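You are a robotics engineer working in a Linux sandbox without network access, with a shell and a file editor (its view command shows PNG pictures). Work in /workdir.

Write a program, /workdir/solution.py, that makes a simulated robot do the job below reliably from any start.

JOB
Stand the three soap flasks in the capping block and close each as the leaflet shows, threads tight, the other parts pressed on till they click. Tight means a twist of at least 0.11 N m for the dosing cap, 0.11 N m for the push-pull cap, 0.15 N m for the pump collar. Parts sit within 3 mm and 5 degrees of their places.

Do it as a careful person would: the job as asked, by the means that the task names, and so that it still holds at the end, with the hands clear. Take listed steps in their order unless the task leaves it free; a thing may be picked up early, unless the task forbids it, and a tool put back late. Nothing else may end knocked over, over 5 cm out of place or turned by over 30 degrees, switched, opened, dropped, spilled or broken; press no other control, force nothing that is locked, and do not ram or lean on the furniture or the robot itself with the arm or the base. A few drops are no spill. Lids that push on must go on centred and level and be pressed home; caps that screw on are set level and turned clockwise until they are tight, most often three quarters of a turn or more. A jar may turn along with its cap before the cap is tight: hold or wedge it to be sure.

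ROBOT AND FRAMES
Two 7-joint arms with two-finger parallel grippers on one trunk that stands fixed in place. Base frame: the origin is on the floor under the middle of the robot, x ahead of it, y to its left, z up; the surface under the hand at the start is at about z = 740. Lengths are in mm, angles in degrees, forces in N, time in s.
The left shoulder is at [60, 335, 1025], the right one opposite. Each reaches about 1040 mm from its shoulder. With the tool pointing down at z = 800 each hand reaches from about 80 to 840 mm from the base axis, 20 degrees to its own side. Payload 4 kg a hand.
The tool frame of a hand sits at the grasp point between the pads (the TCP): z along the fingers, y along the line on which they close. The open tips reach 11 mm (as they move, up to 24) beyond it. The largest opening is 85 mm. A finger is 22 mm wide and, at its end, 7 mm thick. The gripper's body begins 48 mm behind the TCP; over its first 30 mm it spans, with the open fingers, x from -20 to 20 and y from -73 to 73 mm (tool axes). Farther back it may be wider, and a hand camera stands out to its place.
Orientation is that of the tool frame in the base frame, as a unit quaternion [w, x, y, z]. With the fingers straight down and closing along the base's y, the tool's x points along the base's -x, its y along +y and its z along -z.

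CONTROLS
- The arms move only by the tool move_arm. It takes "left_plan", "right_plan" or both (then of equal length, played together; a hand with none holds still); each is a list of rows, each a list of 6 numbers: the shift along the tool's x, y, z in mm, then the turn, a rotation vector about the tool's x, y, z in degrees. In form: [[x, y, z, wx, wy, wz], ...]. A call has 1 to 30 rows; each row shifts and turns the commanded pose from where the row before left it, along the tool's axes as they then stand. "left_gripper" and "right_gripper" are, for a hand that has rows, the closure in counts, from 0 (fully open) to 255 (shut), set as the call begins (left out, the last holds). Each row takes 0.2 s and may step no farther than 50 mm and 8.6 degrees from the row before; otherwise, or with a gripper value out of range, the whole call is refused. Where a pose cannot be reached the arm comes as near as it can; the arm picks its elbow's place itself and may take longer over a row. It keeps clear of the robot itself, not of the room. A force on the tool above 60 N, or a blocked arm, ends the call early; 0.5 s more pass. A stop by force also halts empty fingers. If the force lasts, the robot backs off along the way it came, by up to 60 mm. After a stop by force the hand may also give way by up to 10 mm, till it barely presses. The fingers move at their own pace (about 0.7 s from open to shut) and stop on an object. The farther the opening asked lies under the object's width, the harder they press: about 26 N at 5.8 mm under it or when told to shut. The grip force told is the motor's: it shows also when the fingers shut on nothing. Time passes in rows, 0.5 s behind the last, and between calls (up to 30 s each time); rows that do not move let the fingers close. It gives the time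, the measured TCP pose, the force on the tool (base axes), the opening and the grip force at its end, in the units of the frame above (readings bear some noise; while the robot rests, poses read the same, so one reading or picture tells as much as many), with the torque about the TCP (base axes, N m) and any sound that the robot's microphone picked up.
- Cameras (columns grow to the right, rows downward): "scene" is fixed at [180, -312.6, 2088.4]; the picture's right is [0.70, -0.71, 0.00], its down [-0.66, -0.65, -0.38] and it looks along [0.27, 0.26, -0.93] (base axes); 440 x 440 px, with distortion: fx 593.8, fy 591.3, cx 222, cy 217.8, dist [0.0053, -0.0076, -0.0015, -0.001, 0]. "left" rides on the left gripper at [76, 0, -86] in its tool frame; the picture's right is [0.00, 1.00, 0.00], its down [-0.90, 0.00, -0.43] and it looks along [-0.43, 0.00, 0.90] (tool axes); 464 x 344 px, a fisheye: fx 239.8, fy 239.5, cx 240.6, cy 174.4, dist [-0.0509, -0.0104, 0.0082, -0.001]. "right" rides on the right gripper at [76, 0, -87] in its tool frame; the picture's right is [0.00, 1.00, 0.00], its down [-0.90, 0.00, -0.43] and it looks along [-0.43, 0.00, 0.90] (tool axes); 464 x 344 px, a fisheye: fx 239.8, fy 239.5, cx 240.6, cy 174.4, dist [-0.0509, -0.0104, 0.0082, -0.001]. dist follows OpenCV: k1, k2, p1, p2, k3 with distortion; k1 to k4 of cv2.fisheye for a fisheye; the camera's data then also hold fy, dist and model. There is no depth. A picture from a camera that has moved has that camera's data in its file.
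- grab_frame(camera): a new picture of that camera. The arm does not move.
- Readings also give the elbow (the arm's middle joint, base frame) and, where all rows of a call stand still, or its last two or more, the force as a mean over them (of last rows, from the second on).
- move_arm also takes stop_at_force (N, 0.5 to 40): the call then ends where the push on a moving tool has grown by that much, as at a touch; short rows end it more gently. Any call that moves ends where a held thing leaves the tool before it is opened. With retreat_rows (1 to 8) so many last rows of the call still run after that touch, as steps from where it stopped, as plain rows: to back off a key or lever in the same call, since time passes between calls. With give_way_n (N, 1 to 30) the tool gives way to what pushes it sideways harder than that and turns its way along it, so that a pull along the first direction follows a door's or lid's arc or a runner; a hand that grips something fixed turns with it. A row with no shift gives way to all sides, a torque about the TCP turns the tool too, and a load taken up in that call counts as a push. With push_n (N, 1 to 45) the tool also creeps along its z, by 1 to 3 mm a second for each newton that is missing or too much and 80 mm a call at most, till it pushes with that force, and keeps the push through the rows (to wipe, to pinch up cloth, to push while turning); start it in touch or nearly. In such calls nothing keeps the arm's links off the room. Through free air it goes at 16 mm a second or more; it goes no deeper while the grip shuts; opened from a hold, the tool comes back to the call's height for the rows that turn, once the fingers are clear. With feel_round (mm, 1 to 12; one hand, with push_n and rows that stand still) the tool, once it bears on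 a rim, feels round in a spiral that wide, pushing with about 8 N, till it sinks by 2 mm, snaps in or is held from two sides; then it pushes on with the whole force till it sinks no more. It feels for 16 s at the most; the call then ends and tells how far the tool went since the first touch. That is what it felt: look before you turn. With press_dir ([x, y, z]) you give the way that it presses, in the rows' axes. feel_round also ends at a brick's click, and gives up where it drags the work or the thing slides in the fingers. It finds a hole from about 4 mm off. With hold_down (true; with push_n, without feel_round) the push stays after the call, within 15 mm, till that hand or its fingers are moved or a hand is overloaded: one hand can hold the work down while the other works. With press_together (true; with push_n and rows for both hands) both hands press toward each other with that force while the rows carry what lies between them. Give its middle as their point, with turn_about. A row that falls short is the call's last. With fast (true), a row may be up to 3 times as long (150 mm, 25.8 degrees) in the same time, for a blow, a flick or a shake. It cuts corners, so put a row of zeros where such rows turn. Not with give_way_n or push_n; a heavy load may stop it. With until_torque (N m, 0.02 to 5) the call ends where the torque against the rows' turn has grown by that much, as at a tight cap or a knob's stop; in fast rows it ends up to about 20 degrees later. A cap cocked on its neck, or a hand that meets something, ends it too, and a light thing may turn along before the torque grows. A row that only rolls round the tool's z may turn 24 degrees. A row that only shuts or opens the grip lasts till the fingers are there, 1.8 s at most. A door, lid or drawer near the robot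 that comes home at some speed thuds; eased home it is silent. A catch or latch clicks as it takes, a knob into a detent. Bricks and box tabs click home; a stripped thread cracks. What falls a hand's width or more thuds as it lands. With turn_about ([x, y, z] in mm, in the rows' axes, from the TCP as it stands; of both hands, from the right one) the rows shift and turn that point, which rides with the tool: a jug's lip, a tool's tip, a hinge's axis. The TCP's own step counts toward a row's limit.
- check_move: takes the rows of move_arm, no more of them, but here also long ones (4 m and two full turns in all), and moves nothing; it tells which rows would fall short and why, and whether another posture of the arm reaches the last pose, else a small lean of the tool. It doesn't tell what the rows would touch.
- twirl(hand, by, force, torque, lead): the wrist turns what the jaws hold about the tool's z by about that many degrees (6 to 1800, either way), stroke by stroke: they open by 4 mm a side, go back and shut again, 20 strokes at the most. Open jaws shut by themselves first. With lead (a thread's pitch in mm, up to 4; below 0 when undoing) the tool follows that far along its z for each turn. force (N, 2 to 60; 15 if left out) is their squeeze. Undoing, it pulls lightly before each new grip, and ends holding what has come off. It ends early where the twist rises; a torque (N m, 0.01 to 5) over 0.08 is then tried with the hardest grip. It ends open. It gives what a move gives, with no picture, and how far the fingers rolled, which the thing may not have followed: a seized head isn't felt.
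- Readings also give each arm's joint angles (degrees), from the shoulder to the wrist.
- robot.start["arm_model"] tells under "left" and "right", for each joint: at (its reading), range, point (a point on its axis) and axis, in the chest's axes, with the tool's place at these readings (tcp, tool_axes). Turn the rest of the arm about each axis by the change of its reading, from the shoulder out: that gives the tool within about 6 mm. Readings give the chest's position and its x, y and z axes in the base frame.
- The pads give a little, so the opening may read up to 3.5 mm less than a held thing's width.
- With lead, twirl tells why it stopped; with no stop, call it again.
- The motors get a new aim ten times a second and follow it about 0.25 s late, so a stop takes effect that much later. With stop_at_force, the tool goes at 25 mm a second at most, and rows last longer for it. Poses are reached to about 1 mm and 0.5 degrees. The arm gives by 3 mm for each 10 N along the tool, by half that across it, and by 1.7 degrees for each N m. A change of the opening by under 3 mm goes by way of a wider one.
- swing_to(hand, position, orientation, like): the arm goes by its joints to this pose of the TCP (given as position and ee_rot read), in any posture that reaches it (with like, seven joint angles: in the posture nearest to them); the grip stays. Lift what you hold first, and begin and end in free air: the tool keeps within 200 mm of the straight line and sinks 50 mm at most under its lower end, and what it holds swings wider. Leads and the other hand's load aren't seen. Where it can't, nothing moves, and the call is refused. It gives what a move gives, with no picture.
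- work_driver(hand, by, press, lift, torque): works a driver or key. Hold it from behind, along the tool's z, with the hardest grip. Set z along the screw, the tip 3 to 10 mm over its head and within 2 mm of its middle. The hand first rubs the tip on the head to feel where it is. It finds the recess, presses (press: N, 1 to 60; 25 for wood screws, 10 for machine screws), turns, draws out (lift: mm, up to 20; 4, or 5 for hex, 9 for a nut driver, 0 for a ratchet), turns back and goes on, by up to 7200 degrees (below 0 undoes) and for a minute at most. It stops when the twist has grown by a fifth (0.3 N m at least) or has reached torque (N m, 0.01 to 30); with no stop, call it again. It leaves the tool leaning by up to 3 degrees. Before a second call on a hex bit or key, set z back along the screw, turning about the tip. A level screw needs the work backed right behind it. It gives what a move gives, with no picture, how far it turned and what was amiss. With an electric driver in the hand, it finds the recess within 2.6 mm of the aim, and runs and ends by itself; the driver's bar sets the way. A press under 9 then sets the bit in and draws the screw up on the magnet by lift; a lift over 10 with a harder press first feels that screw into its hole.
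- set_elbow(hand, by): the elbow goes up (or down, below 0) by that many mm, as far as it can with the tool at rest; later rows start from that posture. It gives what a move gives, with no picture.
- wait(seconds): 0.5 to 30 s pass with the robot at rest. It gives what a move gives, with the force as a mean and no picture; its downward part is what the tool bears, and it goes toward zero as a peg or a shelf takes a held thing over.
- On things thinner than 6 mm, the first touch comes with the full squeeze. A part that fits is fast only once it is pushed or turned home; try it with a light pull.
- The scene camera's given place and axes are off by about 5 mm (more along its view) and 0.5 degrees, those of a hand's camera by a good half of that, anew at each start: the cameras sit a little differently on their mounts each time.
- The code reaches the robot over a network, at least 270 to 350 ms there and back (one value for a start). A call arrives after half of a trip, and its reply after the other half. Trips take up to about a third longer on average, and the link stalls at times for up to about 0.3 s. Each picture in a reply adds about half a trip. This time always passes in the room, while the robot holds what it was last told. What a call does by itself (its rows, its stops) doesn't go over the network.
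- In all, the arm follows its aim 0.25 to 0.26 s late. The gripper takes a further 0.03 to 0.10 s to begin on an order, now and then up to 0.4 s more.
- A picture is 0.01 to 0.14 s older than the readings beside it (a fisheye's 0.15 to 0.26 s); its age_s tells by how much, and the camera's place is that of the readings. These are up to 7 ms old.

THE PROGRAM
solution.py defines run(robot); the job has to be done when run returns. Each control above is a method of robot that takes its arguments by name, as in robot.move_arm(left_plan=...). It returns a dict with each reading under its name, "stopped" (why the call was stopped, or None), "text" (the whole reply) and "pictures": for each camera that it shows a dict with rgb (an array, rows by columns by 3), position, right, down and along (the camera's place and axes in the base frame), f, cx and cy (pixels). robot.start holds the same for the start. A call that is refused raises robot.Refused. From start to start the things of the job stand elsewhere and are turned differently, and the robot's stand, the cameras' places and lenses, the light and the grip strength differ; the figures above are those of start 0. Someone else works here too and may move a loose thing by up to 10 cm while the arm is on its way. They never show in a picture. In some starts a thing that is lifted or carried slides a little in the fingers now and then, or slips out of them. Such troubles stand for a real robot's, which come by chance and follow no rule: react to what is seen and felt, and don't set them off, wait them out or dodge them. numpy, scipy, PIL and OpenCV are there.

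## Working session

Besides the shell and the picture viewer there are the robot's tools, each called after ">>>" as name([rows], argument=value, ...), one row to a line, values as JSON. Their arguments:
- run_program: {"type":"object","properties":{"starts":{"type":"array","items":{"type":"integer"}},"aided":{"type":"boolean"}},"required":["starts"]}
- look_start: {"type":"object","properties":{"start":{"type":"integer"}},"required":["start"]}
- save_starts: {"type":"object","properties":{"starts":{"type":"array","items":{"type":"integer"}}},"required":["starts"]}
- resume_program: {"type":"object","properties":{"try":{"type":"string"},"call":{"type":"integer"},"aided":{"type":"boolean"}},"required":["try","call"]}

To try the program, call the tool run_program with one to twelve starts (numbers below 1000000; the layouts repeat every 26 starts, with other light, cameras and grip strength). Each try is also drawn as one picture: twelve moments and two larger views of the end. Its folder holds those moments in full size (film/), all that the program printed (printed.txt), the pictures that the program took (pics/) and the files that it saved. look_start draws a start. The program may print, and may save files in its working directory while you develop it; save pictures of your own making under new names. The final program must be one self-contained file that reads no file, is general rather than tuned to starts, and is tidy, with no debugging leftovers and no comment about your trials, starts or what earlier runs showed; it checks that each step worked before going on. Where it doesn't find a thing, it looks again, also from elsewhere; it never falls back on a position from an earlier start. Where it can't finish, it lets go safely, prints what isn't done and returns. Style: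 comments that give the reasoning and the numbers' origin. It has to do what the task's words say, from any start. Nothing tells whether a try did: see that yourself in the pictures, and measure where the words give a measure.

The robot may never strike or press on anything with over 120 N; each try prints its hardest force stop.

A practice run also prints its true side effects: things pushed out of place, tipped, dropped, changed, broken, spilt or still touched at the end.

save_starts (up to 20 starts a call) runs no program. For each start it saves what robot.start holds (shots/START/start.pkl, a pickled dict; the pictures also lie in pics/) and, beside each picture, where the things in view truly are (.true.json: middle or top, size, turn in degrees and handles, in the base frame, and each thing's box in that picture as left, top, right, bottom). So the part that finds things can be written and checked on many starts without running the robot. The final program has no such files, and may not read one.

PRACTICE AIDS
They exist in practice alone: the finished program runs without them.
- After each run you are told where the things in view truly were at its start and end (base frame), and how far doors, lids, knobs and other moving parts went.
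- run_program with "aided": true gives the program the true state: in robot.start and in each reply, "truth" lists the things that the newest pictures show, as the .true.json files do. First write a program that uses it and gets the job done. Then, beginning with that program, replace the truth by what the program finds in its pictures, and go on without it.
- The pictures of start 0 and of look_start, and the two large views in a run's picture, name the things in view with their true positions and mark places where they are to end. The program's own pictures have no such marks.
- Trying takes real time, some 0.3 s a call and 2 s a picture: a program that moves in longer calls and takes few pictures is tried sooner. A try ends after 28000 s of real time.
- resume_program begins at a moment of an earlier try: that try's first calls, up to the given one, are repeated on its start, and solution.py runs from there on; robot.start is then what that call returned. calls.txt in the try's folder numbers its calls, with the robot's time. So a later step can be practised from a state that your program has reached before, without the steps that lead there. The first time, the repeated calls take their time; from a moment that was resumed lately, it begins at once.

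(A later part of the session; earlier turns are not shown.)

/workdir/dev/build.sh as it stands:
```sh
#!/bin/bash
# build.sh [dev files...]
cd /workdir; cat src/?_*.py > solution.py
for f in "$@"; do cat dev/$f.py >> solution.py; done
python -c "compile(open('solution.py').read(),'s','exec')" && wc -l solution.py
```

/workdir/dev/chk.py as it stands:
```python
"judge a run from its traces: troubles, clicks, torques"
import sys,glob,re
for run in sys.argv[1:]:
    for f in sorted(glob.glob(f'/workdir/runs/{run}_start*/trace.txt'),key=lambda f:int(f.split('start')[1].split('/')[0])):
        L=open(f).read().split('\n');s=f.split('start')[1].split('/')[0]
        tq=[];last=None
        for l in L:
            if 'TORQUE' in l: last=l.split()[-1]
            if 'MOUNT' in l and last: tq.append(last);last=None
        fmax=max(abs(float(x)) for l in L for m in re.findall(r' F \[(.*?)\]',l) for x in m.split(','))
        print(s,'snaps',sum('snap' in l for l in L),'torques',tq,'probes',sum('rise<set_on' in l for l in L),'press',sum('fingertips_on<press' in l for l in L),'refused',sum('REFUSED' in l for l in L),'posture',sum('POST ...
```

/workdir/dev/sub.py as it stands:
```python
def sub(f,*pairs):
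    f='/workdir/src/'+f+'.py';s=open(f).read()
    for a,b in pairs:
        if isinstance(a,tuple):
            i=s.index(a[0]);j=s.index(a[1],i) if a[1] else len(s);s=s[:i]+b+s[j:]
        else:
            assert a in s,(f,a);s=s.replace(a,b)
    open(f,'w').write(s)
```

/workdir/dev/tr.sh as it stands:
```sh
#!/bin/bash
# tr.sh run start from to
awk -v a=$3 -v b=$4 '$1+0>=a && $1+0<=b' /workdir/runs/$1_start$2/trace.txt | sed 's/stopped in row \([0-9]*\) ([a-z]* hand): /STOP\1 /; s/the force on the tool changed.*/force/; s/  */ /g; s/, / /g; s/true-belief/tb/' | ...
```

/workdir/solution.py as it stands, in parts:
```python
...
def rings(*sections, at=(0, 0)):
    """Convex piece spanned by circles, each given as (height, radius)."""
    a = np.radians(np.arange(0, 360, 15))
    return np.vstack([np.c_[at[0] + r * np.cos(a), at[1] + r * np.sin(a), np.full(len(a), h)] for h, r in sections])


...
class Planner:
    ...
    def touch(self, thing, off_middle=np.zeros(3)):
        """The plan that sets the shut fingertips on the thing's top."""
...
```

```bash
cd /workdir; python3 dev/chk.py 032; for s in 113 2 7 20; do echo == $s; grep -E "PICK|PRINT|LOOK sight" runs/032_start$s/trace.txt | sed 's/  */ /g; s/true-belief/tb/' | cut -c1-190; done
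```

```text
2 snaps 0 torques [] probes 0 press 0 refused 0 posture 2 Fmax 2.7 sounds set()  cpu 132
7 snaps 0 torques [] probes 0 press 0 refused 0 posture 0 Fmax 3.5 sounds set()  cpu 104
20 snaps 0 torques [] probes 0 press 0 refused 1 posture 0 Fmax 2.9 sounds set()  cpu 175
113 snaps 0 torques [] probes 0 press 0 refused 2 posture 1 Fmax 5.1 sounds set()  cpu 195
== 113
55 t197 PICK nozzle right lean 0/0 cost 26 open 22 from [609.4 48.8 747.5] tilt 0 to [480. 0. 740.] held [ 0. 0. 28.]
58 t227 LOOK sight nozzle tb [1.6 1.2 0.5] tool [ 1.7 -1.1 -0.5] tilt 0 yaw -147.0 foot 748.0
58 t227 PRINT blue flask: the nozzle is not where it was
89 t317 PICK nozzle left lean 0/0 cost 25 open 22 from [610. 50. 747.5] tilt 0 to [480. 0. 740.] held [ 0. 0. 28.]
92 t353 LOOK sight nozzle tb [1. 0. 0.5] tool [ 1. 0. -0.5] tilt 0 yaw -147.0 foot 748.0
102 t372 PICK blue flask left lean 0/0 cost 2 open 48 from [419.8 356.6 740. ] tilt 0 to [611. 133.7 748. ] held [ 0. 0. 82.1]
106 t382 LOOK sight blue flask tb [0.2 0.4 0. ] tool [ 0.4 -0.1 -0. ] tilt 0 yaw -125.0 foot 740.0
111 t394 PRINT DROP blue flask [386.2 409.8 772.6] 29
114 t398 PRINT blue flask: the blue flask slipped out of the fingers
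136 t453 PICK blue flask left lean 12/12 cost 6 open 48 from [391.9 405.4 740. ] tilt 0 to [611. 133.7 748. ] held [-15.4 0. 81.2]
139 t471 LOOK sight blue flask tb [-0.9 0.6 0. ] tool [0.3 1. 0.1] tilt 0 yaw -134.0 foot 740.0
151 t500 PICK green flask left lean 12/12 cost 8 open 48 from [758.4 430.4 740. ] tilt 0 to [610.8 49.5 748. ] held [-15.4 0. 81.2]
153 t513 LOOK sight green flask tb [ 1.6 0.6 -0. ] tool [1.6 0.5 0.3] tilt 0 yaw -143.0 foot 740.0
158 t528 PRINT DROP green flask [751.6 439.1 778.2] 32
161 t533 PRINT green flask: the green flask slipped out of the fingers
191 t626 PICK green flask left lean 54/36 cost 35 open 48 from [736.6 424. 766. ] tilt 90 to [480. 220. 740.] held [43.3 0. 70.8]
195 t644 LOOK sight green flask tb [0.3 0.2 0. ] tool [0.2 0. 0.2] tilt 90 yaw -53.0 foot 740.0
216 t698 PICK green flask left lean 0/0 cost 2 open 48 from [479.4 219.6 740. ] tilt 0 to [610.8 49.5 748. ] held [ 0. 0. 82.1]
219 t705 LOOK sight green flask tb [0.6 0.4 0. ] tool [ 0.7 -0.4 0. ] tilt 0 yaw -179.0 foot 740.0
232 t735 PICK pink flask left lean 0/0 cost 4 open 48 from [596. 451.3 740. ] tilt 0 to [610.6 -34.7 748. ] held [ 0. 0. 82.1]
234 t742 LOOK sight pink flask tb [1. 1.7 0. ] tool [-1.8 -1. -0. ] tilt 0 yaw -94.0 foot 740.0
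239 t755 PRINT DROP pink flask [599. 527.3 780.2] 36
242 t760 PRINT pink flask: the pink flask slipped out of the fingers
272 t842 PICK pink flask left lean 44/46 cost 15 open 48 from [599.2 497.7 766. ] tilt 90 to [480. 220. 740.] held [-52.3 0. 63.9]
275 t854 LOOK sight pink flask tb [0.2 1. 0. ] tool [-0.8 -0.1 0.7] tilt 90 yaw -5.0 foot 740.0
293 t910 PICK pink flask left lean 12/12 cost 6 open 48 from [480.1 219.3 740. ] tilt 0 to [610.6 -34.7 748. ] held [-15.4 0. 81.2]
296 t920 LOOK sight pink flask tb [-0.1 -0.3 0. ] tool [-0.2 0.2 -0. ] tilt 0 yaw -160.0 foot 740.0
310 t956 PRINT The three flasks stand in the block and are closed.
== 2
22 t53 PICK blue flask left lean 12/12 cost 8 open 48 from [757.2 360.8 740. ] tilt 0 to [609.9 83.8 748. ] held [-15.4 0. 81.2]
25 t88 LOOK sight blue flask tb [ 0.8 0.2 -0. ] tool [0.7 0.2 0.2] tilt 0 yaw -147.0 foot 740.0
30 t104 PRINT DROP blue flask [807.4 363.1 779.4] 34
33 t109 PRINT blue flask: the blue flask slipped out of the fingers
63 t208 PICK blue flask left lean 0/0 cost 13 open 48 from [776.3 347.2 766. ] tilt 90 to [540. 220. 766.] held [75. 0. 22.1]
66 t220 LOOK sight blue flask tb [0.5 0.5 0. ] tool [ 0.6 -0.2 -0. ] tilt 90 yaw -62.0 foot 740.0
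85 t274 PICK blue flask right lean 44/46 cost 15 open 48 from [539.5 220.1 766. ] tilt 90 to [480. 220. 740.] held [-52.3 0. 63.9]
89 t286 LOOK sight blue flask tb [0.5 0.2 0. ] tool [-0.4 0.2 0.3] tilt 90 yaw 90.0 foot 740.0
108 t348 PICK blue flask left lean 0/0 cost 1 open 48 from [480.7 220.5 740. ] tilt 0 to [609.9 83.8 748. ] held [ 0. 0. 82.1]
111 t355 LOOK sight blue flask tb [0.3 0.5 0. ] tool [-0.3 -0.5 0. ] tilt 0 yaw 120.0 foot 740.0
121 t379 PICK green flask left lean 12/12 cost 4 open 48 from [698. 188.3 740. ] tilt 0 to [609.8 -0.4 748. ] held [-15.4 0. 81.2]
123 t384 LOOK sight green flask tb [0. 0.7 0. ] tool [-0.5 -0.3 -0.1] tilt 0 yaw 116.0 foot 740.0
128 t398 PRINT DROP green flask [698.2 168.7 775.9] 26
131 t403 PRINT green flask: the green flask slipped out of the fingers
153 t461 PICK green flask left lean 0/0 cost 6 open 48 from [696.1 166.9 740. ] tilt 0 to [609.8 -0.4 748. ] held [ 0. 0. 82.1]
156 t477 LOOK sight green flask tb [-0.1 0.1 0. ] tool [ 0.1 -0. 0. ] tilt 0 yaw 120.0 foot 740.0
168 t505 PICK pink flask left lean 0/0 cost 6 open 48 from [620.6 321.4 740. ] tilt 0 to [609.8 -84.6 748. ] held [ 0. 0. 82.1]
170 t510 LOOK sight pink flask tb [ 0.4 -0.4 0. ] tool [-0.4 0.3 0. ] tilt 0 yaw -78.0 foot 740.0
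175 t523 PRINT DROP pink flask [592.5 324.3 777. ] 29
178 t528 PRINT pink flask: the pink flask slipped out of the fingers
208 t622 PICK pink flask left lean 34/56 cost 31 open 48 from [596.3 314.5 766. ] tilt 90 to [480. 220. 740.] held [60.6 0. 56.7]
211 t641 LOOK sight pink flask tb [ 80.7 -41.2 -3. ] tool [-50.1 69.1 -30.7] tilt 90 yaw -171.0 foot 736.0
211 t641 PRINT pink flask: the pink flask is not where it was
241 t736 PICK pink flask left lean 0/0 cost 17 open 66 from [687.3 274.8 756.8] tilt 90 to [540. 220. 756.8] held [75. 0. 19.8]
244 t752 LOOK sight pink flask tb [0.6 0.4 0.2] tool [ 0.2 0.7 -0.2] tilt 90 yaw -171.0 foot 740.0
262 t798 PICK pink flask right lean 44/46 cost 27 open 66 from [540. 219.7 756.8] tilt 90 to [480. 220. 740.] held [52.3 -0. 61.6]
266 t809 LOOK sight pink flask tb [0. 0.2 0.2] tool [ 0.2 -0.2 -0.1] tilt 90 yaw 90.0 foot 740.0
285 t865 PICK pink flask right lean 12/12 cost 7 open 48 from [479.2 220. 740. ] tilt 0 to [609.8 -84.6 748. ] held [-15.4 0. 81.2]
289 t875 LOOK sight pink flask tb [0.8 0. 0. ] tool [0.8 0.3 0.2] tilt 0 yaw 20.0 foot 740.0
303 t911 PRINT The three flasks stand in the block and are closed.
== 7
32 t103 PICK blue flask left lean 0/0 cost 4 open 48 from [670.8 290.8 740. ] tilt 0 to [661. 83.8 748. ] held [ 0. 0. 82.1]
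36 t114 LOOK sight blue flask tb [-0.8 0.2 0. ] tool [ 0.4 -0.7 0. ] tilt 0 yaw -74.0 foot 740.0
41 t128 PRINT DROP blue flask [658.2 333.5 772.3] 26
44 t132 PRINT blue flask: the blue flask slipped out of the fingers
66 t192 PICK blue flask left lean 0/0 cost 5 open 48 from [652.1 330.8 740. ] tilt 0 to [661. 83.8 748. ] held [ 0. 0. 82.1]
69 t206 LOOK sight blue flask tb [-0.1 1.2 0. ] tool [-1.2 -0.2 0. ] tilt 0 yaw -75.0 foot 740.0
79 t229 PICK green flask left lean 0/0 cost 7 open 48 from [518.2 161.7 740. ] tilt 0 to [660.7 -0.4 748. ] held [ 0. 0. 82.1]
81 t236 LOOK sight green flask tb [-0.2 0.3 -0. ] tool [0.3 0.3 0. ] tilt 0 yaw 177.0 foot 740.0
86 t262 PRINT DROP green flask [507. 105.6 773.9] 31
89 t267 PRINT green flask: the green flask slipped out of the fingers
111 t323 PICK green flask left lean 24/24 cost 9 open 48 from [507.1 109.3 740. ] tilt 0 to [660.7 -0.4 748. ] held [-30.7 0. 77.3]
114 t344 LOOK sight green flask tb [-0.1 0.7 0. ] tool [0.2 0.7 0.1] tilt 0 yaw 178.0 foot 740.0
125 t371 PICK pink flask left lean 24/24 cost 10 open 48 from [674.3 401.5 740. ] tilt 0 to [660.5 -84.6 748. ] held [-30.7 0. 77.3]
127 t379 LOOK sight pink flask tb [-0.3 -0.5 -0. ] tool [-0.2 0.6 -0.1] tilt 0 yaw 179.0 foot 740.0
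132 t394 PRINT DROP pink flask [658. 411.9 773.3] 31
135 t398 PRINT pink flask: the pink flask slipped out of the fingers
157 t455 PICK pink flask left lean 24/24 cost 17 open 48 from [654.8 408.9 740. ] tilt 0 to [660.5 -84.6 748. ] held [30.7 0. 77.3]
160 t484 LOOK sight pink flask tb [ 0.2 -0.9 0. ] tool [-0.2 -0.9 0.1] tilt 0 yaw 178.0 foot 740.0
174 t518 PRINT The three flasks stand in the block and are closed.
== 20
31 t113 PICK blue flask left lean 0/0 cost 3 open 48 from [471.7 57.1 740. ] tilt 0 to [610.6 84.4 748. ] held [ 0. 0. 82.1]
35 t130 LOOK sight blue flask tb [ 0.3 -1.1 0. ] tool [ 1. -0.5 -0. ] tilt 0 yaw -101.0 foot 740.0
39 t141 PRINT blue flask: the blue flask slid so far that the fingers hold it by another part
65 t213 PICK blue flask left lean 0/0 cost 3 open 48 from [458.5 60.4 740. ] tilt 0 to [610.6 84.4 748. ] held [ 0. 0. 82.1]
68 t234 LOOK sight blue flask tb [-0.5 -0.4 0. ] tool [-0.3 -0.6 0. ] tilt 0 yaw -80.0 foot 740.0
73 t246 PRINT DROP blue flask [418.7 92.3 772.8] 29
76 t250 PRINT blue flask: the blue flask slipped out of the fingers
98 t306 PICK blue flask right lean 0/0 cost 8 open 48 from [428.4 94. 740. ] tilt 0 to [610.6 84.4 748. ] held [ 0. 0. 82.1]
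101 t327 LOOK sight blue flask tb [-0.4 -0. 0. ] tool [-0. 0.4 -0. ] tilt 0 yaw -79.0 foot 740.0
111 t351 PICK green flask left lean 0/0 cost 6 open 48 from [697.8 246.5 740. ] tilt 0 to [610.5 0.2 748. ] held [ 0. 0. 82.1]
115 t368 LOOK sight green flask tb [ 1.2 -0.5 -0. ] tool [-0.2 -1.3 0. ] tilt 0 yaw -124.0 foot 740.0
120 t382 PRINT DROP green flask [705.4 297. 780.1] 35
123 t386 PRINT green flask: the green flask slipped out of the fingers
153 t481 PICK pink flask left lean 0/0 cost 3 open 48 from [612.9 201.5 740. ] tilt 0 to [480. 200. 740.] held [ 0. 0. 82.1]
156 t503 LOOK sight pink flask tb [ 1.1 -1.5 -0. ] tool [ 0. -1.8 0. ] tilt 0 yaw -148.0 foot 740.0
164 t523 PICK green flask left lean 0/0 cost 10 open 48 from [677.1 283.9 766. ] tilt 90 to [520. 60. 766.] held [75. 0. 22.1]
167 t537 LOOK sight green flask tb [ 0.1 -0.5 0. ] tool [-0.4 0.2 -0. ] tilt 90 yaw -7.0 foot 740.0
186 t586 PICK green flask right lean 44/46 cost 16 open 48 from [519.3 59.9 766. ] tilt 90 to [460. 60. 740.] held [-52.3 0. 63.9]
190 t599 LOOK sight green flask tb [ 0.7 -0.1 0. ] tool [-0.5 -0.1 0.4] tilt 90 yaw -90.0 foot 740.0
209 t658 PICK green flask left lean 0/0 cost 2 open 48 from [458.1 62.7 740. ] tilt 0 to [610.5 0.2 748. ] held [ 0. 0. 82.1]
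212 t665 LOOK sight green flask tb [ 0.9 -0.7 0. ] tool [ 1.1 0. -0. ] tilt 0 yaw 140.0 foot 740.0
222 t689 PICK pink flask left lean 12/12 cost 7 open 48 from [480. 200. 740.] tilt 0 to [610.4 -84. 748. ] held [-15.4 0. 81.2]
224 t701 LOOK sight pink flask tb [0. 0. 0.] tool [0. 0. 0.] tilt 0 yaw -140.0 foot 740.0
231 t729 PRINT DROP pink flask [535.4 212.7 771.9] 27
234 t734 PRINT pink flask: the pink flask slipped out of the fingers
256 t792 PICK pink flask left lean 24/24 cost 9 open 48 from [535.1 214.6 740. ] tilt 0 to [610.4 -84. 748. ] held [-30.7 0. 77.3]
259 t812 LOOK sight pink flask tb [-0.1 -0.6 0. ] tool [ 0.4 -0.4 0.2] tilt 0 yaw -139.0 foot 740.0
274 t848 PRINT The three flasks stand in the block and are closed.
```

```bash
cd /workdir; grep -E "LOOK|PRINT" runs/032_start2/trace.txt | awk '$1>175 && $1<245' | sed 's/  */ /g; s/true-belief/tb/' | cut -c1-170; dev/tr.sh 032 20 34 46 200; grep -E "REFUSED|POSTURE" runs/032_start*/trace.txt | cut -c1-330
```

```text
178 t528 PRINT pink flask: the pink flask slipped out of the fingers
202 t605 LOOK close_ups pink flask tb [0.3 0.7 0. ] tool [ 0.5 0.4 -0.3] tilt 90 yaw -167.0 foot 740.0
204 t614 LOOK close_ups pink flask tb [0.3 0.7 0. ] tool [-0.4 0.6 0.2] tilt 90 yaw -167.0 foot 740.0
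206 t619 LOOK close_ups pink flask tb [0.3 0.7 0. ] tool [-0.6 -0.3 0.2] tilt 90 yaw -167.0 foot 740.0
208 t622 LOOK close_ups pink flask tb [0.3 0.7 0. ] tool [-0.3 -0.7 -0.1] tilt 90 yaw -167.0 foot 740.0
211 t641 LOOK sight pink flask tb [ 80.7 -41.2 -3. ] tool [-50.1 69.1 -30.7] tilt 90 yaw -171.0 foot 736.0
211 t641 PRINT pink flask: the pink flask is not where it was
235 t716 LOOK close_ups pink flask tb [ 11. -40.7 -43. ] tool [-20. -0. 56.8] tilt 90 yaw -171.0 foot 740.0
237 t721 LOOK close_ups pink flask tb [ 11. -40.7 -43. ] tool [ 19.3 -40.6 40. ] tilt 90 yaw -171.0 foot 740.0
239 t732 LOOK close_ups pink flask tb [ 11. -40.7 -43. ] tool [ 55.6 -20.9 9.7] tilt 90 yaw -171.0 foot 740.0
241 t736 LOOK close_ups pink flask tb [ 11. -40.7 -43. ] tool [25.9 29.7 45.5] tilt 90 yaw -171.0 foot 740.0
244 t752 LOOK sight pink flask tb [0.6 0.4 0.2] tool [ 0.2 0.7 -0.2] tilt 90 yaw -171.0 foot 740.0
34 t130 . sw l travel<sight 0 [471.7 57.8 907.8] e [-0. 0.7 -0.2] F [-0.5 -1.0 -0.2] Tz 0.01 w 48.2 0.2 
35 t130 LOOK sight blue flask tb [ 0.3 -1.1 0. ] tool [ 1. -0.5 -0. ] tilt 0 yaw -101.0 foot 740.0
35 t130 TRACK blue flask match 0.79 ('err' array([-0.9 -0.4 -0. ]))
36 t133 . sw l take_hold<pick 0 [471.2 55.9 893.5] e [-0.3 -0.6 0.5] F [-0.2 -1.8 -0.3] Tz -0.04 w 48.2 0.1 
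37 t138 . mo l take_hold<pick 18 [470.9 56.5 822.5] e [-0.6 0. 0.4] F [0.5 0.4 0.2] Tz -0.02 w 48.2 0.2 
38 t139 . mo l set_opening<grip 1 [471.2 56.2 823.3] e [-0.3 -0.3 1.2] F [-0.2 0.5 1.1] Tz 0.03 w 33.9 31.1 
39 t141 . mo l rise<pick 5 [471.6 56.3 909.4] e [ 0.1 -0.2 1.4] F [-0.2 0.7 -2.4] Tz 0.0 w 26.3 30.8 
39 t141 PRINT blue flask: the blue flask slid so far that the fingers hold it by another part
40 t142 . mo l rise<free_hands 1 [471.4 56.7 927.3] e [-0.1 0.2 2.3] F [0.3 -0.1 -2.0] Tz -0.01 w 26.3 31.0 
41 t144 . sw l travel<set_down 0 [460.1 60.4 909.4] e [ 0.1 0.5 -0.2] F [0.8 -0.1 -1.4] Tz 0.01 w 26.3 30.4 
42 t149 . mo l bear_down<set_down 22 [459.9 59.2 879.3] e [-0.1 -0.7 11.7] F [0.6 0.3 1.0] Tz 0.0 w 26.3 30.9 STOP19 force
43 t150 . mo l set_opening<release 1 [459.9 59.2 879.4] e [0. 0. 0.1] F [-0.8 0.1 -0.9] Tz -0.02 w 48.6 0.0 
44 t152 . mo l rise<let_go 2 [459.8 60.0 908.6] e [-0.1 0.8 0.6] F [-0.1 -0.2 0.5] Tz -0.01 w 48.6 0.2 
45 t154 . sw l park<search 0 [399.5 450.1 1070.3] e [-0.5 0.1 0.3] F [-0.1 0.4 0.6] Tz 0.01 w 48.6 0.0 
46 t155 . mo l set_opening<overview 1 [399.6 450.0 1070.4] e [-0.4 0. 0.4] F [0.2 0.2 -0.7] Tz 0.0 w 85.5 0.1 
runs/032_start113/trace.txt:48 t179 REFUSED swing_to it found no way there; nothing moved
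runs/032_start113/trace.txt:201 t656 REFUSED swing_to it found no way there; nothing moved
runs/032_start113/trace.txt:288 t902  . sw l travel<close_ups 0 [409.9, 200.9, 996.0] e [-0.1 -0.4  0.1] F [0.8, 0.2, -0.2] Tz 0.0 w 85.2 0.0   ('POSTURE', array([124.4,   0. ,  91.2, 122.6,  27.2,  43.5, 114.1]), [107.1, -0.3, 72.9, 122.7, 27.8, 43.8, 112.9])
runs/032_start2/trace.txt:103 t340  . sw l travel<close_ups 0 [409.9, 200.9, 996.3] e [-0.1 -0.4  0.4] F [-0.3, -0.2, -0.2] Tz 0.0 w 85.2 0.0   ('POSTURE', array([124. ,   0. ,  90.8, 122.5,  27.2,  43.6, 114.1]), [102.9, 0.2, 68.8, 122.3, 27.0, 44.0, 113.3])
runs/032_start2/trace.txt:280 t856  . sw l travel<close_ups 0 [410.4, 201.4, 995.7] e [ 0.4  0.1 -0.2] F [-0.2, 0.2, -0.1] Tz 0.02 w 84.9 0.1   ('POSTURE', array([124. ,   0. ,  90.8, 122.5,  27.2,  43.6, 114.1]), [104.6, 0.1, 70.7, 122.5, 27.1, 43.8, 113.3])
runs/032_start20/trace.txt:229 t711 REFUSED swing_to it found no way there; nothing moved
```

```bash
cd /workdir/dev; cat > e.py <<'E'
from sub import sub
sub('d_scene',("        self.debug = upright, fallen\n",""),("            self.debug += leaning,\n",""),("        self.debug = level, askew\n",""),("        self.ends = round(hollow, 1)\n",""))
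sub('b_things',("SPOUT = rings(","# The sizes are measured from close pictures of the things, the heights on their seats by touch.\nSPOUT = rings("))
E
python3 e.py; cd ..; dev/build.sh tail; python3 -m pyflakes solution.py 2>&1 | head; awk 'length>130' src/*.py | wc -l
```

```text
2098 solution.py
python3.13: No module named pyflakes
3
```

>>> run_program(starts=[116,117,118,119,120,121,122,123,124,125,126,127], aided=true)

```text
start 116: the program ran to its end; ended at 933 s after 367 calls; force stops 0; side effects: none; picture: runs/033_start116/film.png
truly, at the start (base frame, mm): laundry soap flask middle [742.0, 204.0, 800.0], turned 14.0 degrees; dish soap flask middle [539.0, 174.0, 800.0], turned 157.0 degrees; hand soap flask middle [561.0, 60.0, 800.0], turned -44.0 degrees; pump body middle [751.0, -309.0, 811.0], turned -90.0 degrees; pouring insert middle [707.0, -94.0, 753.0], turned 124.0 degrees; dosing cap middle [928.0, -297.0, 760.0], turned 31.0 degrees; push-pull cap middle [631.0, -276.0, 768.0], turned -108.0 degrees; push-pull nozzle middle [557.0, -74.0, 749.0], turned 94.0 degrees; dust cover middle [485.0, -6.0, 754.0], turned -99.0 degrees; pump collar middle [538.0, -320.0, 749.0], turned 45.0 degrees; pump head middle [771.0, -26.0, 752.0], turned -62.0 degrees; closure board middle [683.0, -247.0, 789.0], turned -90.0 degrees
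truly, at the end (base frame, mm): laundry soap flask middle [661.0, 134.0, 808.0], turned 90.0 degrees; dish soap flask middle [661.0, 49.0, 808.0], turned 90.0 degrees; hand soap flask middle [660.0, -35.0, 808.0], turned -90.0 degrees; pump body middle [660.0, -35.0, 841.0], turned -62.0 degrees; dosing cap middle [661.0, 134.0, 874.0], turned -91.0 degrees; push-pull cap middle [661.0, 49.0, 871.0], turned 78.0 degrees; push-pull nozzle middle [661.0, 49.0, 885.0], turned 80.0 degrees; dust cover middle [661.0, 49.0, 886.0], turned 30.0 degrees; pump collar middle [660.0, -35.0, 864.0], turned -120.0 degrees; pump head middle [650.0, -35.0, 899.0], turned -90.0 degrees; closure board middle [683.0, -247.0, 789.0], turned -90.0 degrees
[25 t89] blue flask: the insert is not where it was
[231 t594] dust cover: the dust cover slid so far that the fingers hold it by another part
[232 t596] dust cover: the dust cover slipped out of the fingers
[367 t933] The three flasks stand in the block and are closed.

start 117: the program ran to its end; ended at 747 s after 293 calls; force stops 0; side effects: none; picture: runs/033_start117/film.png
truly, at the start (base frame, mm): laundry soap flask middle [704.0, 407.0, 800.0], turned -171.0 degrees; dish soap flask middle [648.0, 519.0, 800.0], turned -113.0 degrees; hand soap flask middle [516.0, 289.0, 800.0], turned 82.0 degrees; pump body middle [768.0, -291.0, 811.0], turned -87.0 degrees; pouring insert middle [554.0, -19.0, 753.0], turned -97.0 degrees; dosing cap middle [682.0, -216.0, 770.0], turned -179.0 degrees; push-pull cap middle [768.0, 93.0, 758.0], turned -170.0 degrees; dust cover middle [500.0, 71.0, 754.0], turned -98.0 degrees; pump collar middle [583.0, 50.0, 749.0], turned -63.0 degrees; pump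 head middle [501.0, -156.0, 752.0], turned -137.0 degrees; closure board middle [697.0, -232.0, 789.0], turned -87.0 degrees
truly, at the end (base frame, mm): laundry soap flask middle [660.0, 185.0, 808.0], turned 90.0 degrees; dish soap flask middle [661.0, 101.0, 808.0], turned -90.0 degrees; hand soap flask middle [660.0, 15.0, 808.0], turned 89.0 degrees; pump body middle [660.0, 15.0, 841.0], turned -59.0 degrees; dosing cap middle [660.0, 185.0, 874.0], turned 79.0 degrees; push-pull cap middle [661.0, 101.0, 871.0], turned -53.0 degrees; dust cover middle [661.0, 101.0, 886.0], turned -92.0 degrees; pump collar middle [660.0, 15.0, 864.0], turned 97.0 degrees; pump head middle [651.0, 15.0, 899.0], turned -89.0 degrees
[293 t747] The three flasks stand in the block and are closed.

start 118: the program ran to its end; ended at 871 s after 331 calls; force stops 0; side effects: none; picture: runs/033_start118/film.png
truly, at the start (base frame, mm): laundry soap flask middle [664.0, 362.0, 800.0], turned 1.0 degrees; dish soap flask middle [571.0, 335.0, 800.0], turned 30.0 degrees; hand soap flask middle [420.0, 517.0, 800.0], turned 54.0 degrees; pump body middle [701.0, -259.0, 811.0], turned -90.0 degrees; pouring insert middle [504.0, -139.0, 753.0], turned -42.0 degrees; dosing cap middle [480.0, 158.0, 760.0], turned 130.0 degrees; push-pull cap middle [622.0, -45.0, 761.0], turned 142.0 degrees; push-pull nozzle middle [529.0, -192.0, 759.0], turned -26.0 degrees; dust cover middle [716.0, 22.0, 754.0], turned -126.0 degrees; pump collar middle [801.0, -172.0, 749.0], turned -113.0 degrees; pump head middle [671.0, -126.0, 762.0], turned 32.0 degrees; closure board middle [633.0, -197.0, 789.0], turned -90.0 degrees
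truly, at the end (base frame, mm): laundry soap flask middle [609.0, 186.0, 808.0], turned -90.0 degrees; dish soap flask middle [611.0, 100.0, 808.0], turned -90.0 degrees; hand soap flask middle [611.0, 14.0, 808.0], turned 92.0 degrees; pump body middle [611.0, 15.0, 841.0], turned -41.0 degrees; dosing cap middle [609.0, 186.0, 874.0], turned -53.0 degrees; push-pull cap middle [611.0, 100.0, 871.0], turned 143.0 degrees; dust cover middle [611.0, 100.0, 886.0], turned -127.0 degrees; pump collar middle [611.0, 14.0, 864.0], turned 84.0 degrees; pump head middle [601.0, 15.0, 899.0], turned -90.0 degrees; closure board middle [633.0, -197.0, 789.0], turned -90.0 degrees
[83 t283] green flask: the green flask slipped out of the fingers
[331 t871] The three flasks stand in the block and are closed.

start 119: the program ran to its end; ended at 682 s after 277 calls; force stops 0; side effects: none; picture: runs/033_start119/film.png
truly, at the start (base frame, mm): laundry soap flask middle [582.0, 410.0, 800.0], turned -25.0 degrees; dish soap flask middle [543.0, 281.0, 800.0], turned 114.0 degrees; hand soap flask middle [691.0, 379.0, 800.0], turned 4.0 degrees; pump body middle [701.0, -259.0, 811.0], turned -90.0 degrees; pouring insert middle [513.0, -308.0, 753.0], turned 29.0 degrees; dosing cap middle [851.0, -96.0, 760.0], turned 97.0 degrees; push-pull cap middle [726.0, -341.0, 758.0], turned 118.0 degrees; push-pull nozzle middle [522.0, 82.0, 749.0], turned -162.0 degrees; dust cover middle [681.0, -8.0, 754.0], turned -157.0 degrees; pump collar middle [471.0, -232.0, 749.0], turned -119.0 degrees; pump head middle [626.0, -359.0, 752.0], turned -31.0 degrees; closure board middle [633.0, -197.0, 789.0], turned -90.0 degrees
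truly, at the end (base frame, mm): laundry soap flask middle [610.0, 185.0, 808.0], turned -90.0 degrees; dish soap flask middle [611.0, 100.0, 808.0], turned 90.0 degrees; hand soap flask middle [610.0, 15.0, 808.0], turned -90.0 degrees; pump body middle [611.0, 15.0, 841.0], turned -44.0 degrees; dosing cap middle [610.0, 185.0, 874.0], turned -54.0 degrees; push-pull cap middle [611.0, 100.0, 871.0], turned 3.0 degrees; dust cover middle [611.0, 100.0, 886.0], turned -137.0 degrees; pump collar middle [610.0, 15.0, 864.0], turned 107.0 degrees; pump head middle [601.0, 16.0, 899.0], turned -92.0 degrees; closure board middle [633.0, -197.0, 789.0], turned -90.0 degrees
[277 t682] The three flasks stand in the block and are closed.

start 120: the program ran to its end; ended at 793 s after 305 calls; force stops 0; side effects: none; picture: runs/033_start120/film.png
truly, at the start (base frame, mm): laundry soap flask middle [577.0, 447.0, 800.0], turned -153.0 degrees; dish soap flask middle [485.0, 349.0, 800.0], turned 5.0 degrees; hand soap flask middle [435.0, 127.0, 800.0], turned -14.0 degrees; pump body middle [623.0, -277.0, 811.0], turned -95.0 degrees; pouring insert middle [538.0, -11.0, 753.0], turned 166.0 degrees; dosing cap middle [666.0, 99.0, 760.0], turned 171.0 degrees; push-pull cap middle [522.0, -63.0, 758.0], turned -80.0 degrees; push-pull nozzle middle [401.0, 44.0, 749.0], turned -25.0 degrees; dust cover middle [885.0, -178.0, 754.0], turned -17.0 degrees; pump collar middle [770.0, -179.0, 749.0], turned -7.0 degrees; pump head middle [556.0, -138.0, 762.0], turned -131.0 degrees; closure board middle [561.0, -209.0, 789.0], turned -95.0 degrees; closure leaflet middle [845.0, 202.0, 873.0], turned -99.0 degrees
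truly, at the end (base frame, mm): laundry soap flask middle [611.0, 185.0, 808.0], turned 90.0 degrees; dish soap flask middle [611.0, 100.0, 808.0], turned -90.0 degrees; hand soap flask middle [610.0, 14.0, 808.0], turned -92.0 degrees; pump body middle [610.0, 15.0, 841.0], turned -66.0 degrees; dosing cap middle [611.0, 185.0, 874.0], turned 3.0 degrees; push-pull cap middle [611.0, 100.0, 871.0], turned 118.0 degrees; push-pull nozzle middle [611.0, 100.0, 885.0], turned -23.0 degrees; dust cover middle [611.0, 100.0, 886.0], turned 15.0 degrees; pump collar middle [610.0, 14.0, 864.0], turned 175.0 degrees; pump head middle [600.0, 15.0, 899.0], turned -91.0 degrees; closure board middle [561.0, -209.0, 789.0], turned -96.0 degrees
[305 t792] The three flasks stand in the block and are closed.

start 121: the program ran to its end; ended at 1132 s after 460 calls; force stops 0; side effects: none; picture: runs/033_start121/film.png
truly, at the start (base frame, mm): laundry soap flask middle [571.0, 321.0, 800.0], turned -86.0 degrees; dish soap flask middle [739.0, 331.0, 800.0], turned -47.0 degrees; hand soap flask middle [704.0, 148.0, 800.0], turned -36.0 degrees; pump body middle [698.0, -368.0, 811.0], turned -65.0 degrees; pouring insert middle [523.0, 88.0, 753.0], turned -38.0 degrees; dosing cap middle [497.0, -130.0, 760.0], turned -24.0 degrees; push-pull cap middle [829.0, -257.0, 758.0], turned -157.0 degrees; push-pull nozzle middle [529.0, -475.0, 748.0], turned -66.0 degrees; dust cover middle [564.0, -254.0, 764.0], turned 126.0 degrees; pump collar middle [748.0, -356.0, 754.0], turned -69.0 degrees; pump head middle [743.0, -29.0, 752.0], turned -166.0 degrees; closure board middle [610.0, -341.0, 789.0], turned -65.0 degrees
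truly, at the end (base frame, mm): laundry soap flask middle [660.0, 85.0, 808.0], turned -90.0 degrees; dish soap flask middle [660.0, 1.0, 808.0], turned -90.0 degrees; hand soap flask middle [660.0, -84.0, 808.0], turned -89.0 degrees; pump body middle [661.0, -85.0, 841.0], turned -39.0 degrees; dosing cap middle [660.0, 85.0, 874.0], turned -172.0 degrees; push-pull cap middle [660.0, 1.0, 871.0], turned 94.0 degrees; dust cover middle [660.0, 1.0, 886.0], turned 159.0 degrees; pump collar middle [660.0, -84.0, 864.0], turned 110.0 degrees; pump head middle [651.0, -85.0, 899.0], turned -88.0 degrees; closure board middle [610.0, -341.0, 789.0], turned -65.0 degrees
[363 t890] collar: the collar would not go on
[460 t1132] The three flasks stand in the block and are closed.

start 122: the program ran to its end; ended at 1490 s after 524 calls; force stops 10, the hardest at 83 N; side effects: none; picture: runs/033_start122/film.png
truly, at the start (base frame, mm): laundry soap flask middle [560.0, 263.0, 800.0], turned -35.0 degrees; dish soap flask middle [691.0, 344.0, 800.0], turned -132.0 degrees; hand soap flask middle [508.0, 70.0, 800.0], turned -121.0 degrees; pump body middle [751.0, -309.0, 811.0], turned -90.0 degrees; pouring insert middle [728.0, -13.0, 753.0], turned 162.0 degrees; dosing cap middle [688.0, -391.0, 757.0], turned 13.0 degrees; push-pull cap middle [617.0, -344.0, 768.0], turned 60.0 degrees; push-pull nozzle middle [735.0, -63.0, 749.0], turned 179.0 degrees; dust cover middle [505.0, 6.0, 754.0], turned -158.0 degrees; pump collar middle [400.0, -58.0, 749.0], turned -60.0 degrees; pump head middle [919.0, -333.0, 752.0], turned 176.0 degrees; closure board middle [683.0, -247.0, 789.0], turned -90.0 degrees
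truly, at the end (base frame, mm): laundry soap flask middle [491.0, 132.0, 800.0], turned 35.0 degrees; dish soap flask middle [661.0, 50.0, 808.0], turned -89.0 degrees; hand soap flask middle [660.0, -35.0, 808.0], turned -90.0 degrees; pump body middle [751.0, -309.0, 811.0], turned -90.0 degrees; dosing cap middle [491.0, 132.0, 872.0], turned 33.0 degrees; push-pull cap middle [617.0, -344.0, 768.0], turned 60.0 degrees; push-pull nozzle middle [520.0, -141.0, 749.0], turned 164.0 degrees; dust cover middle [505.0, 6.0, 754.0], turned -158.0 degrees; pump collar middle [400.0, -58.0, 749.0], turned -60.0 degrees; pump head middle [919.0, -333.0, 752.0], turned 176.0 degrees; closure board middle [683.0, -247.0, 789.0], turned -90.0 degrees
[88 t270] green flask: the green flask slipped out of the fingers
[120 t379] green flask: the green flask is not where it was
[180 t560] green flask: the green flask slipped out of the fingers
[218 t674] green flask: the green flask slipped out of the fingers
[312 t938] insert: the insert slipped out of the fingers
[499 t1448] dosing cap: the dosing cap would not go on
[502 t1455] dosing cap: the hand has run into something
[504 t1458] dosing cap: the hand has run into something
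[506 t1461] dosing cap: the hand has run into something
[508 t1464] dosing cap: the hand has run into something
[510 t1468] dosing cap: the hand has run into something
[512 t1471] dosing cap: the hand has run into something
[514 t1474] dosing cap: the hand has run into something
[516 t1477] dosing cap: the hand has run into something
[518 t1481] dosing cap: the hand has run into something
[524 t1490] Not done: dosing cap, push-pull cap, nozzle, dust cover, pump, collar, pump head.

start 123: the program ran to its end; ended at 905 s after 349 calls; force stops 0; side effects: none; picture: runs/033_start123/film.png
truly, at the start (base frame, mm): laundry soap flask middle [546.0, 183.0, 800.0], turned 104.0 degrees; dish soap flask middle [730.0, 175.0, 800.0], turned 48.0 degrees; hand soap flask middle [827.0, 295.0, 800.0], turned 91.0 degrees; pump body middle [751.0, -309.0, 811.0], turned -90.0 degrees; pouring insert middle [524.0, -207.0, 753.0], turned 4.0 degrees; dosing cap middle [496.0, -282.0, 760.0], turned 14.0 degrees; push-pull cap middle [509.0, -146.0, 758.0], turned 93.0 degrees; push-pull nozzle middle [739.0, 108.0, 749.0], turned 56.0 degrees; dust cover middle [864.0, -247.0, 754.0], turned -48.0 degrees; pump collar middle [552.0, -396.0, 749.0], turned 7.0 degrees; pump head middle [648.0, -385.0, 752.0], turned -64.0 degrees; closure board middle [683.0, -247.0, 789.0], turned -90.0 degrees
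truly, at the end (base frame, mm): laundry soap flask middle [660.0, 134.0, 808.0], turned 90.0 degrees; dish soap flask middle [660.0, 50.0, 808.0], turned 90.0 degrees; hand soap flask middle [660.0, -35.0, 808.0], turned 89.0 degrees; pump body middle [660.0, -36.0, 841.0], turned -75.0 degrees; dosing cap middle [660.0, 134.0, 874.0], turned 21.0 degrees; push-pull cap middle [660.0, 50.0, 871.0], turned -121.0 degrees; push-pull nozzle middle [660.0, 50.0, 885.0], turned 82.0 degrees; dust cover middle [660.0, 50.0, 886.0], turned -24.0 degrees; pump collar middle [660.0, -35.0, 864.0], turned -145.0 degrees; pump head middle [651.0, -36.0, 899.0], turned -89.0 degrees; closure board middle [684.0, -247.0, 789.0], turned -90.0 degrees
[43 t139] blue flask: the nozzle slipped out of the fingers
[349 t904] The three flasks stand in the block and are closed.

start 124: the program ran to its end; ended at 805 s after 293 calls; force stops 0; side effects: none; picture: runs/033_start124/film.png
truly, at the start (base frame, mm): laundry soap flask middle [472.0, 56.0, 800.0], turned -101.0 degrees; dish soap flask middle [699.0, 246.0, 800.0], turned -124.0 degrees; hand soap flask middle [614.0, 201.0, 800.0], turned -145.0 degrees; pump body middle [701.0, -359.0, 811.0], turned -90.0 degrees; pouring insert middle [514.0, -200.0, 753.0], turned -137.0 degrees; dosing cap middle [388.0, -278.0, 760.0], turned -135.0 degrees; push-pull cap middle [612.0, -339.0, 768.0], turned 123.0 degrees; push-pull nozzle middle [719.0, -124.0, 749.0], turned 135.0 degrees; dust cover middle [695.0, -254.0, 764.0], turned 123.0 degrees; pump collar middle [762.0, -462.0, 749.0], turned -89.0 degrees; pump head middle [700.0, -45.0, 752.0], turned 32.0 degrees; closure board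 middle [633.0, -297.0, 789.0], turned -90.0 degrees
truly, at the end (base frame, mm): laundry soap flask middle [610.0, 85.0, 808.0], turned -90.0 degrees; dish soap flask middle [611.0, 0.0, 808.0], turned -90.0 degrees; hand soap flask middle [610.0, -86.0, 808.0], turned -91.0 degrees; pouring insert middle [610.0, 85.0, 873.0], turned -114.0 degrees; dosing cap middle [610.0, 85.0, 874.0], turned 120.0 degrees; push-pull cap middle [611.0, 0.0, 871.0], turned -92.0 degrees; push-pull nozzle middle [611.0, 0.0, 885.0], turned 151.0 degrees; dust cover middle [611.0, 0.0, 886.0], turned 155.0 degrees; pump collar middle [610.0, -86.0, 864.0], turned 107.0 degrees; pump head middle [600.0, -86.0, 899.0], turned -89.0 degrees; closure board middle [633.0, -297.0, 789.0], turned -90.0 degrees
[293 t805] The three flasks stand in the block and are closed.

start 125: the program ran to its end; ended at 819 s after 326 calls; force stops 0; side effects: none; picture: runs/033_start125/film.png
truly, at the start (base frame, mm): laundry soap flask middle [553.0, 269.0, 800.0], turned -27.0 degrees; dish soap flask middle [679.0, 290.0, 800.0], turned -129.0 degrees; hand soap flask middle [575.0, 140.0, 800.0], turned -13.0 degrees; pump body middle [814.0, -402.0, 811.0], turned -106.0 degrees; pouring insert middle [575.0, 52.0, 753.0], turned 158.0 degrees; dosing cap middle [440.0, -238.0, 760.0], turned 161.0 degrees; push-pull cap middle [779.0, -245.0, 768.0], turned -154.0 degrees; push-pull nozzle middle [534.0, -287.0, 749.0], turned 75.0 degrees; dust cover middle [697.0, -364.0, 764.0], turned -40.0 degrees; pump collar middle [543.0, -180.0, 749.0], turned 137.0 degrees; pump head middle [750.0, -128.0, 752.0], turned -149.0 degrees; closure board middle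 [766.0, -324.0, 789.0], turned -106.0 degrees
truly, at the end (base frame, mm): laundry soap flask middle [659.0, 84.0, 808.0], turned -90.0 degrees; dish soap flask middle [660.0, 0.0, 808.0], turned -91.0 degrees; hand soap flask middle [660.0, -85.0, 808.0], turned -90.0 degrees; pump body middle [660.0, -85.0, 841.0], turned -78.0 degrees; dosing cap middle [659.0, 84.0, 874.0], turned -21.0 degrees; push-pull cap middle [660.0, 0.0, 871.0], turned 50.0 degrees; dust cover middle [660.0, 0.0, 886.0], turned -2.0 degrees; pump collar middle [660.0, -85.0, 864.0], turned -48.0 degrees; pump head middle [650.0, -85.0, 899.0], turned -89.0 degrees
[30 t99] blue flask: the blue flask slipped out of the fingers
[236 t589] collar: the collar is not where it was
[326 t819] The three flasks stand in the block and are closed.

start 126: the program ran to its end; ended at 862 s after 325 calls; force stops 0; side effects: none; picture: runs/033_start126/film.png
truly, at the start (base frame, mm): laundry soap flask middle [492.0, 119.0, 800.0], turned 29.0 degrees; dish soap flask middle [658.0, 401.0, 800.0], turned 176.0 degrees; hand soap flask middle [533.0, 367.0, 800.0], turned 127.0 degrees; pump body middle [589.0, -229.0, 811.0], turned -99.0 degrees; pouring insert middle [616.0, -323.0, 753.0], turned 79.0 degrees; dosing cap middle [526.0, -224.0, 770.0], turned 63.0 degrees; push-pull cap middle [693.0, -46.0, 758.0], turned -142.0 degrees; push-pull nozzle middle [823.0, -171.0, 749.0], turned 85.0 degrees; dust cover middle [507.0, 38.0, 754.0], turned -154.0 degrees; pump collar middle [474.0, -51.0, 759.0], turned -100.0 degrees; pump head middle [456.0, -112.0, 762.0], turned 122.0 degrees; closure board middle [532.0, -156.0, 789.0], turned -99.0 degrees
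truly, at the end (base frame, mm): laundry soap flask middle [610.0, 184.0, 808.0], turned 90.0 degrees; dish soap flask middle [611.0, 100.0, 808.0], turned 90.0 degrees; hand soap flask middle [610.0, 16.0, 808.0], turned 90.0 degrees; pump body middle [610.0, 16.0, 841.0], turned -72.0 degrees; dosing cap middle [610.0, 184.0, 874.0], turned -35.0 degrees; push-pull cap middle [611.0, 100.0, 871.0], turned 128.0 degrees; dust cover middle [611.0, 100.0, 886.0], turned -148.0 degrees; pump collar middle [610.0, 16.0, 864.0], turned 73.0 degrees; pump head middle [601.0, 16.0, 899.0], turned -90.0 degrees; closure board middle [532.0, -157.0, 789.0], turned -99.0 degrees
[100 t278] dosing cap: the dosing cap is not where it was
[325 t862] The three flasks stand in the block and are closed.

start 127: the program ran to its end; ended at 828 s after 347 calls; force stops 0; side effects: none; picture: runs/033_start127/film.png
truly, at the start (base frame, mm): laundry soap flask middle [751.0, 296.0, 800.0], turned -18.0 degrees; dish soap flask middle [494.0, 260.0, 800.0], turned -104.0 degrees; hand soap flask middle [734.0, 216.0, 800.0], turned 121.0 degrees; pump body middle [782.0, -407.0, 811.0], turned -109.0 degrees; pouring insert middle [541.0, -316.0, 753.0], turned 1.0 degrees; dosing cap middle [744.0, -175.0, 757.0], turned 158.0 degrees; push-pull cap middle [526.0, -58.0, 758.0], turned -130.0 degrees; push-pull nozzle middle [759.0, -127.0, 749.0], turned -79.0 degrees; dust cover middle [481.0, -332.0, 754.0], turned 25.0 degrees; pump collar middle [552.0, -217.0, 749.0], turned -40.0 degrees; pump head middle [656.0, -288.0, 762.0], turned -113.0 degrees; closure board middle [738.0, -326.0, 789.0], turned -109.0 degrees
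truly, at the end (base frame, mm): laundry soap flask middle [660.0, 85.0, 808.0], turned -90.0 degrees; dish soap flask middle [661.0, 0.0, 808.0], turned -90.0 degrees; hand soap flask middle [660.0, -85.0, 808.0], turned 89.0 degrees; pump body middle [660.0, -85.0, 841.0], turned -79.0 degrees; dosing cap middle [660.0, 85.0, 874.0], turned -108.0 degrees; push-pull cap middle [661.0, 0.0, 871.0], turned 50.0 degrees; dust cover middle [661.0, 0.0, 886.0], turned 77.0 degrees; pump collar middle [660.0, -85.0, 864.0], turned 152.0 degrees; pump head middle [650.0, -85.0, 899.0], turned -90.0 degrees
[347 t828] The three flasks stand in the block and are closed.
```

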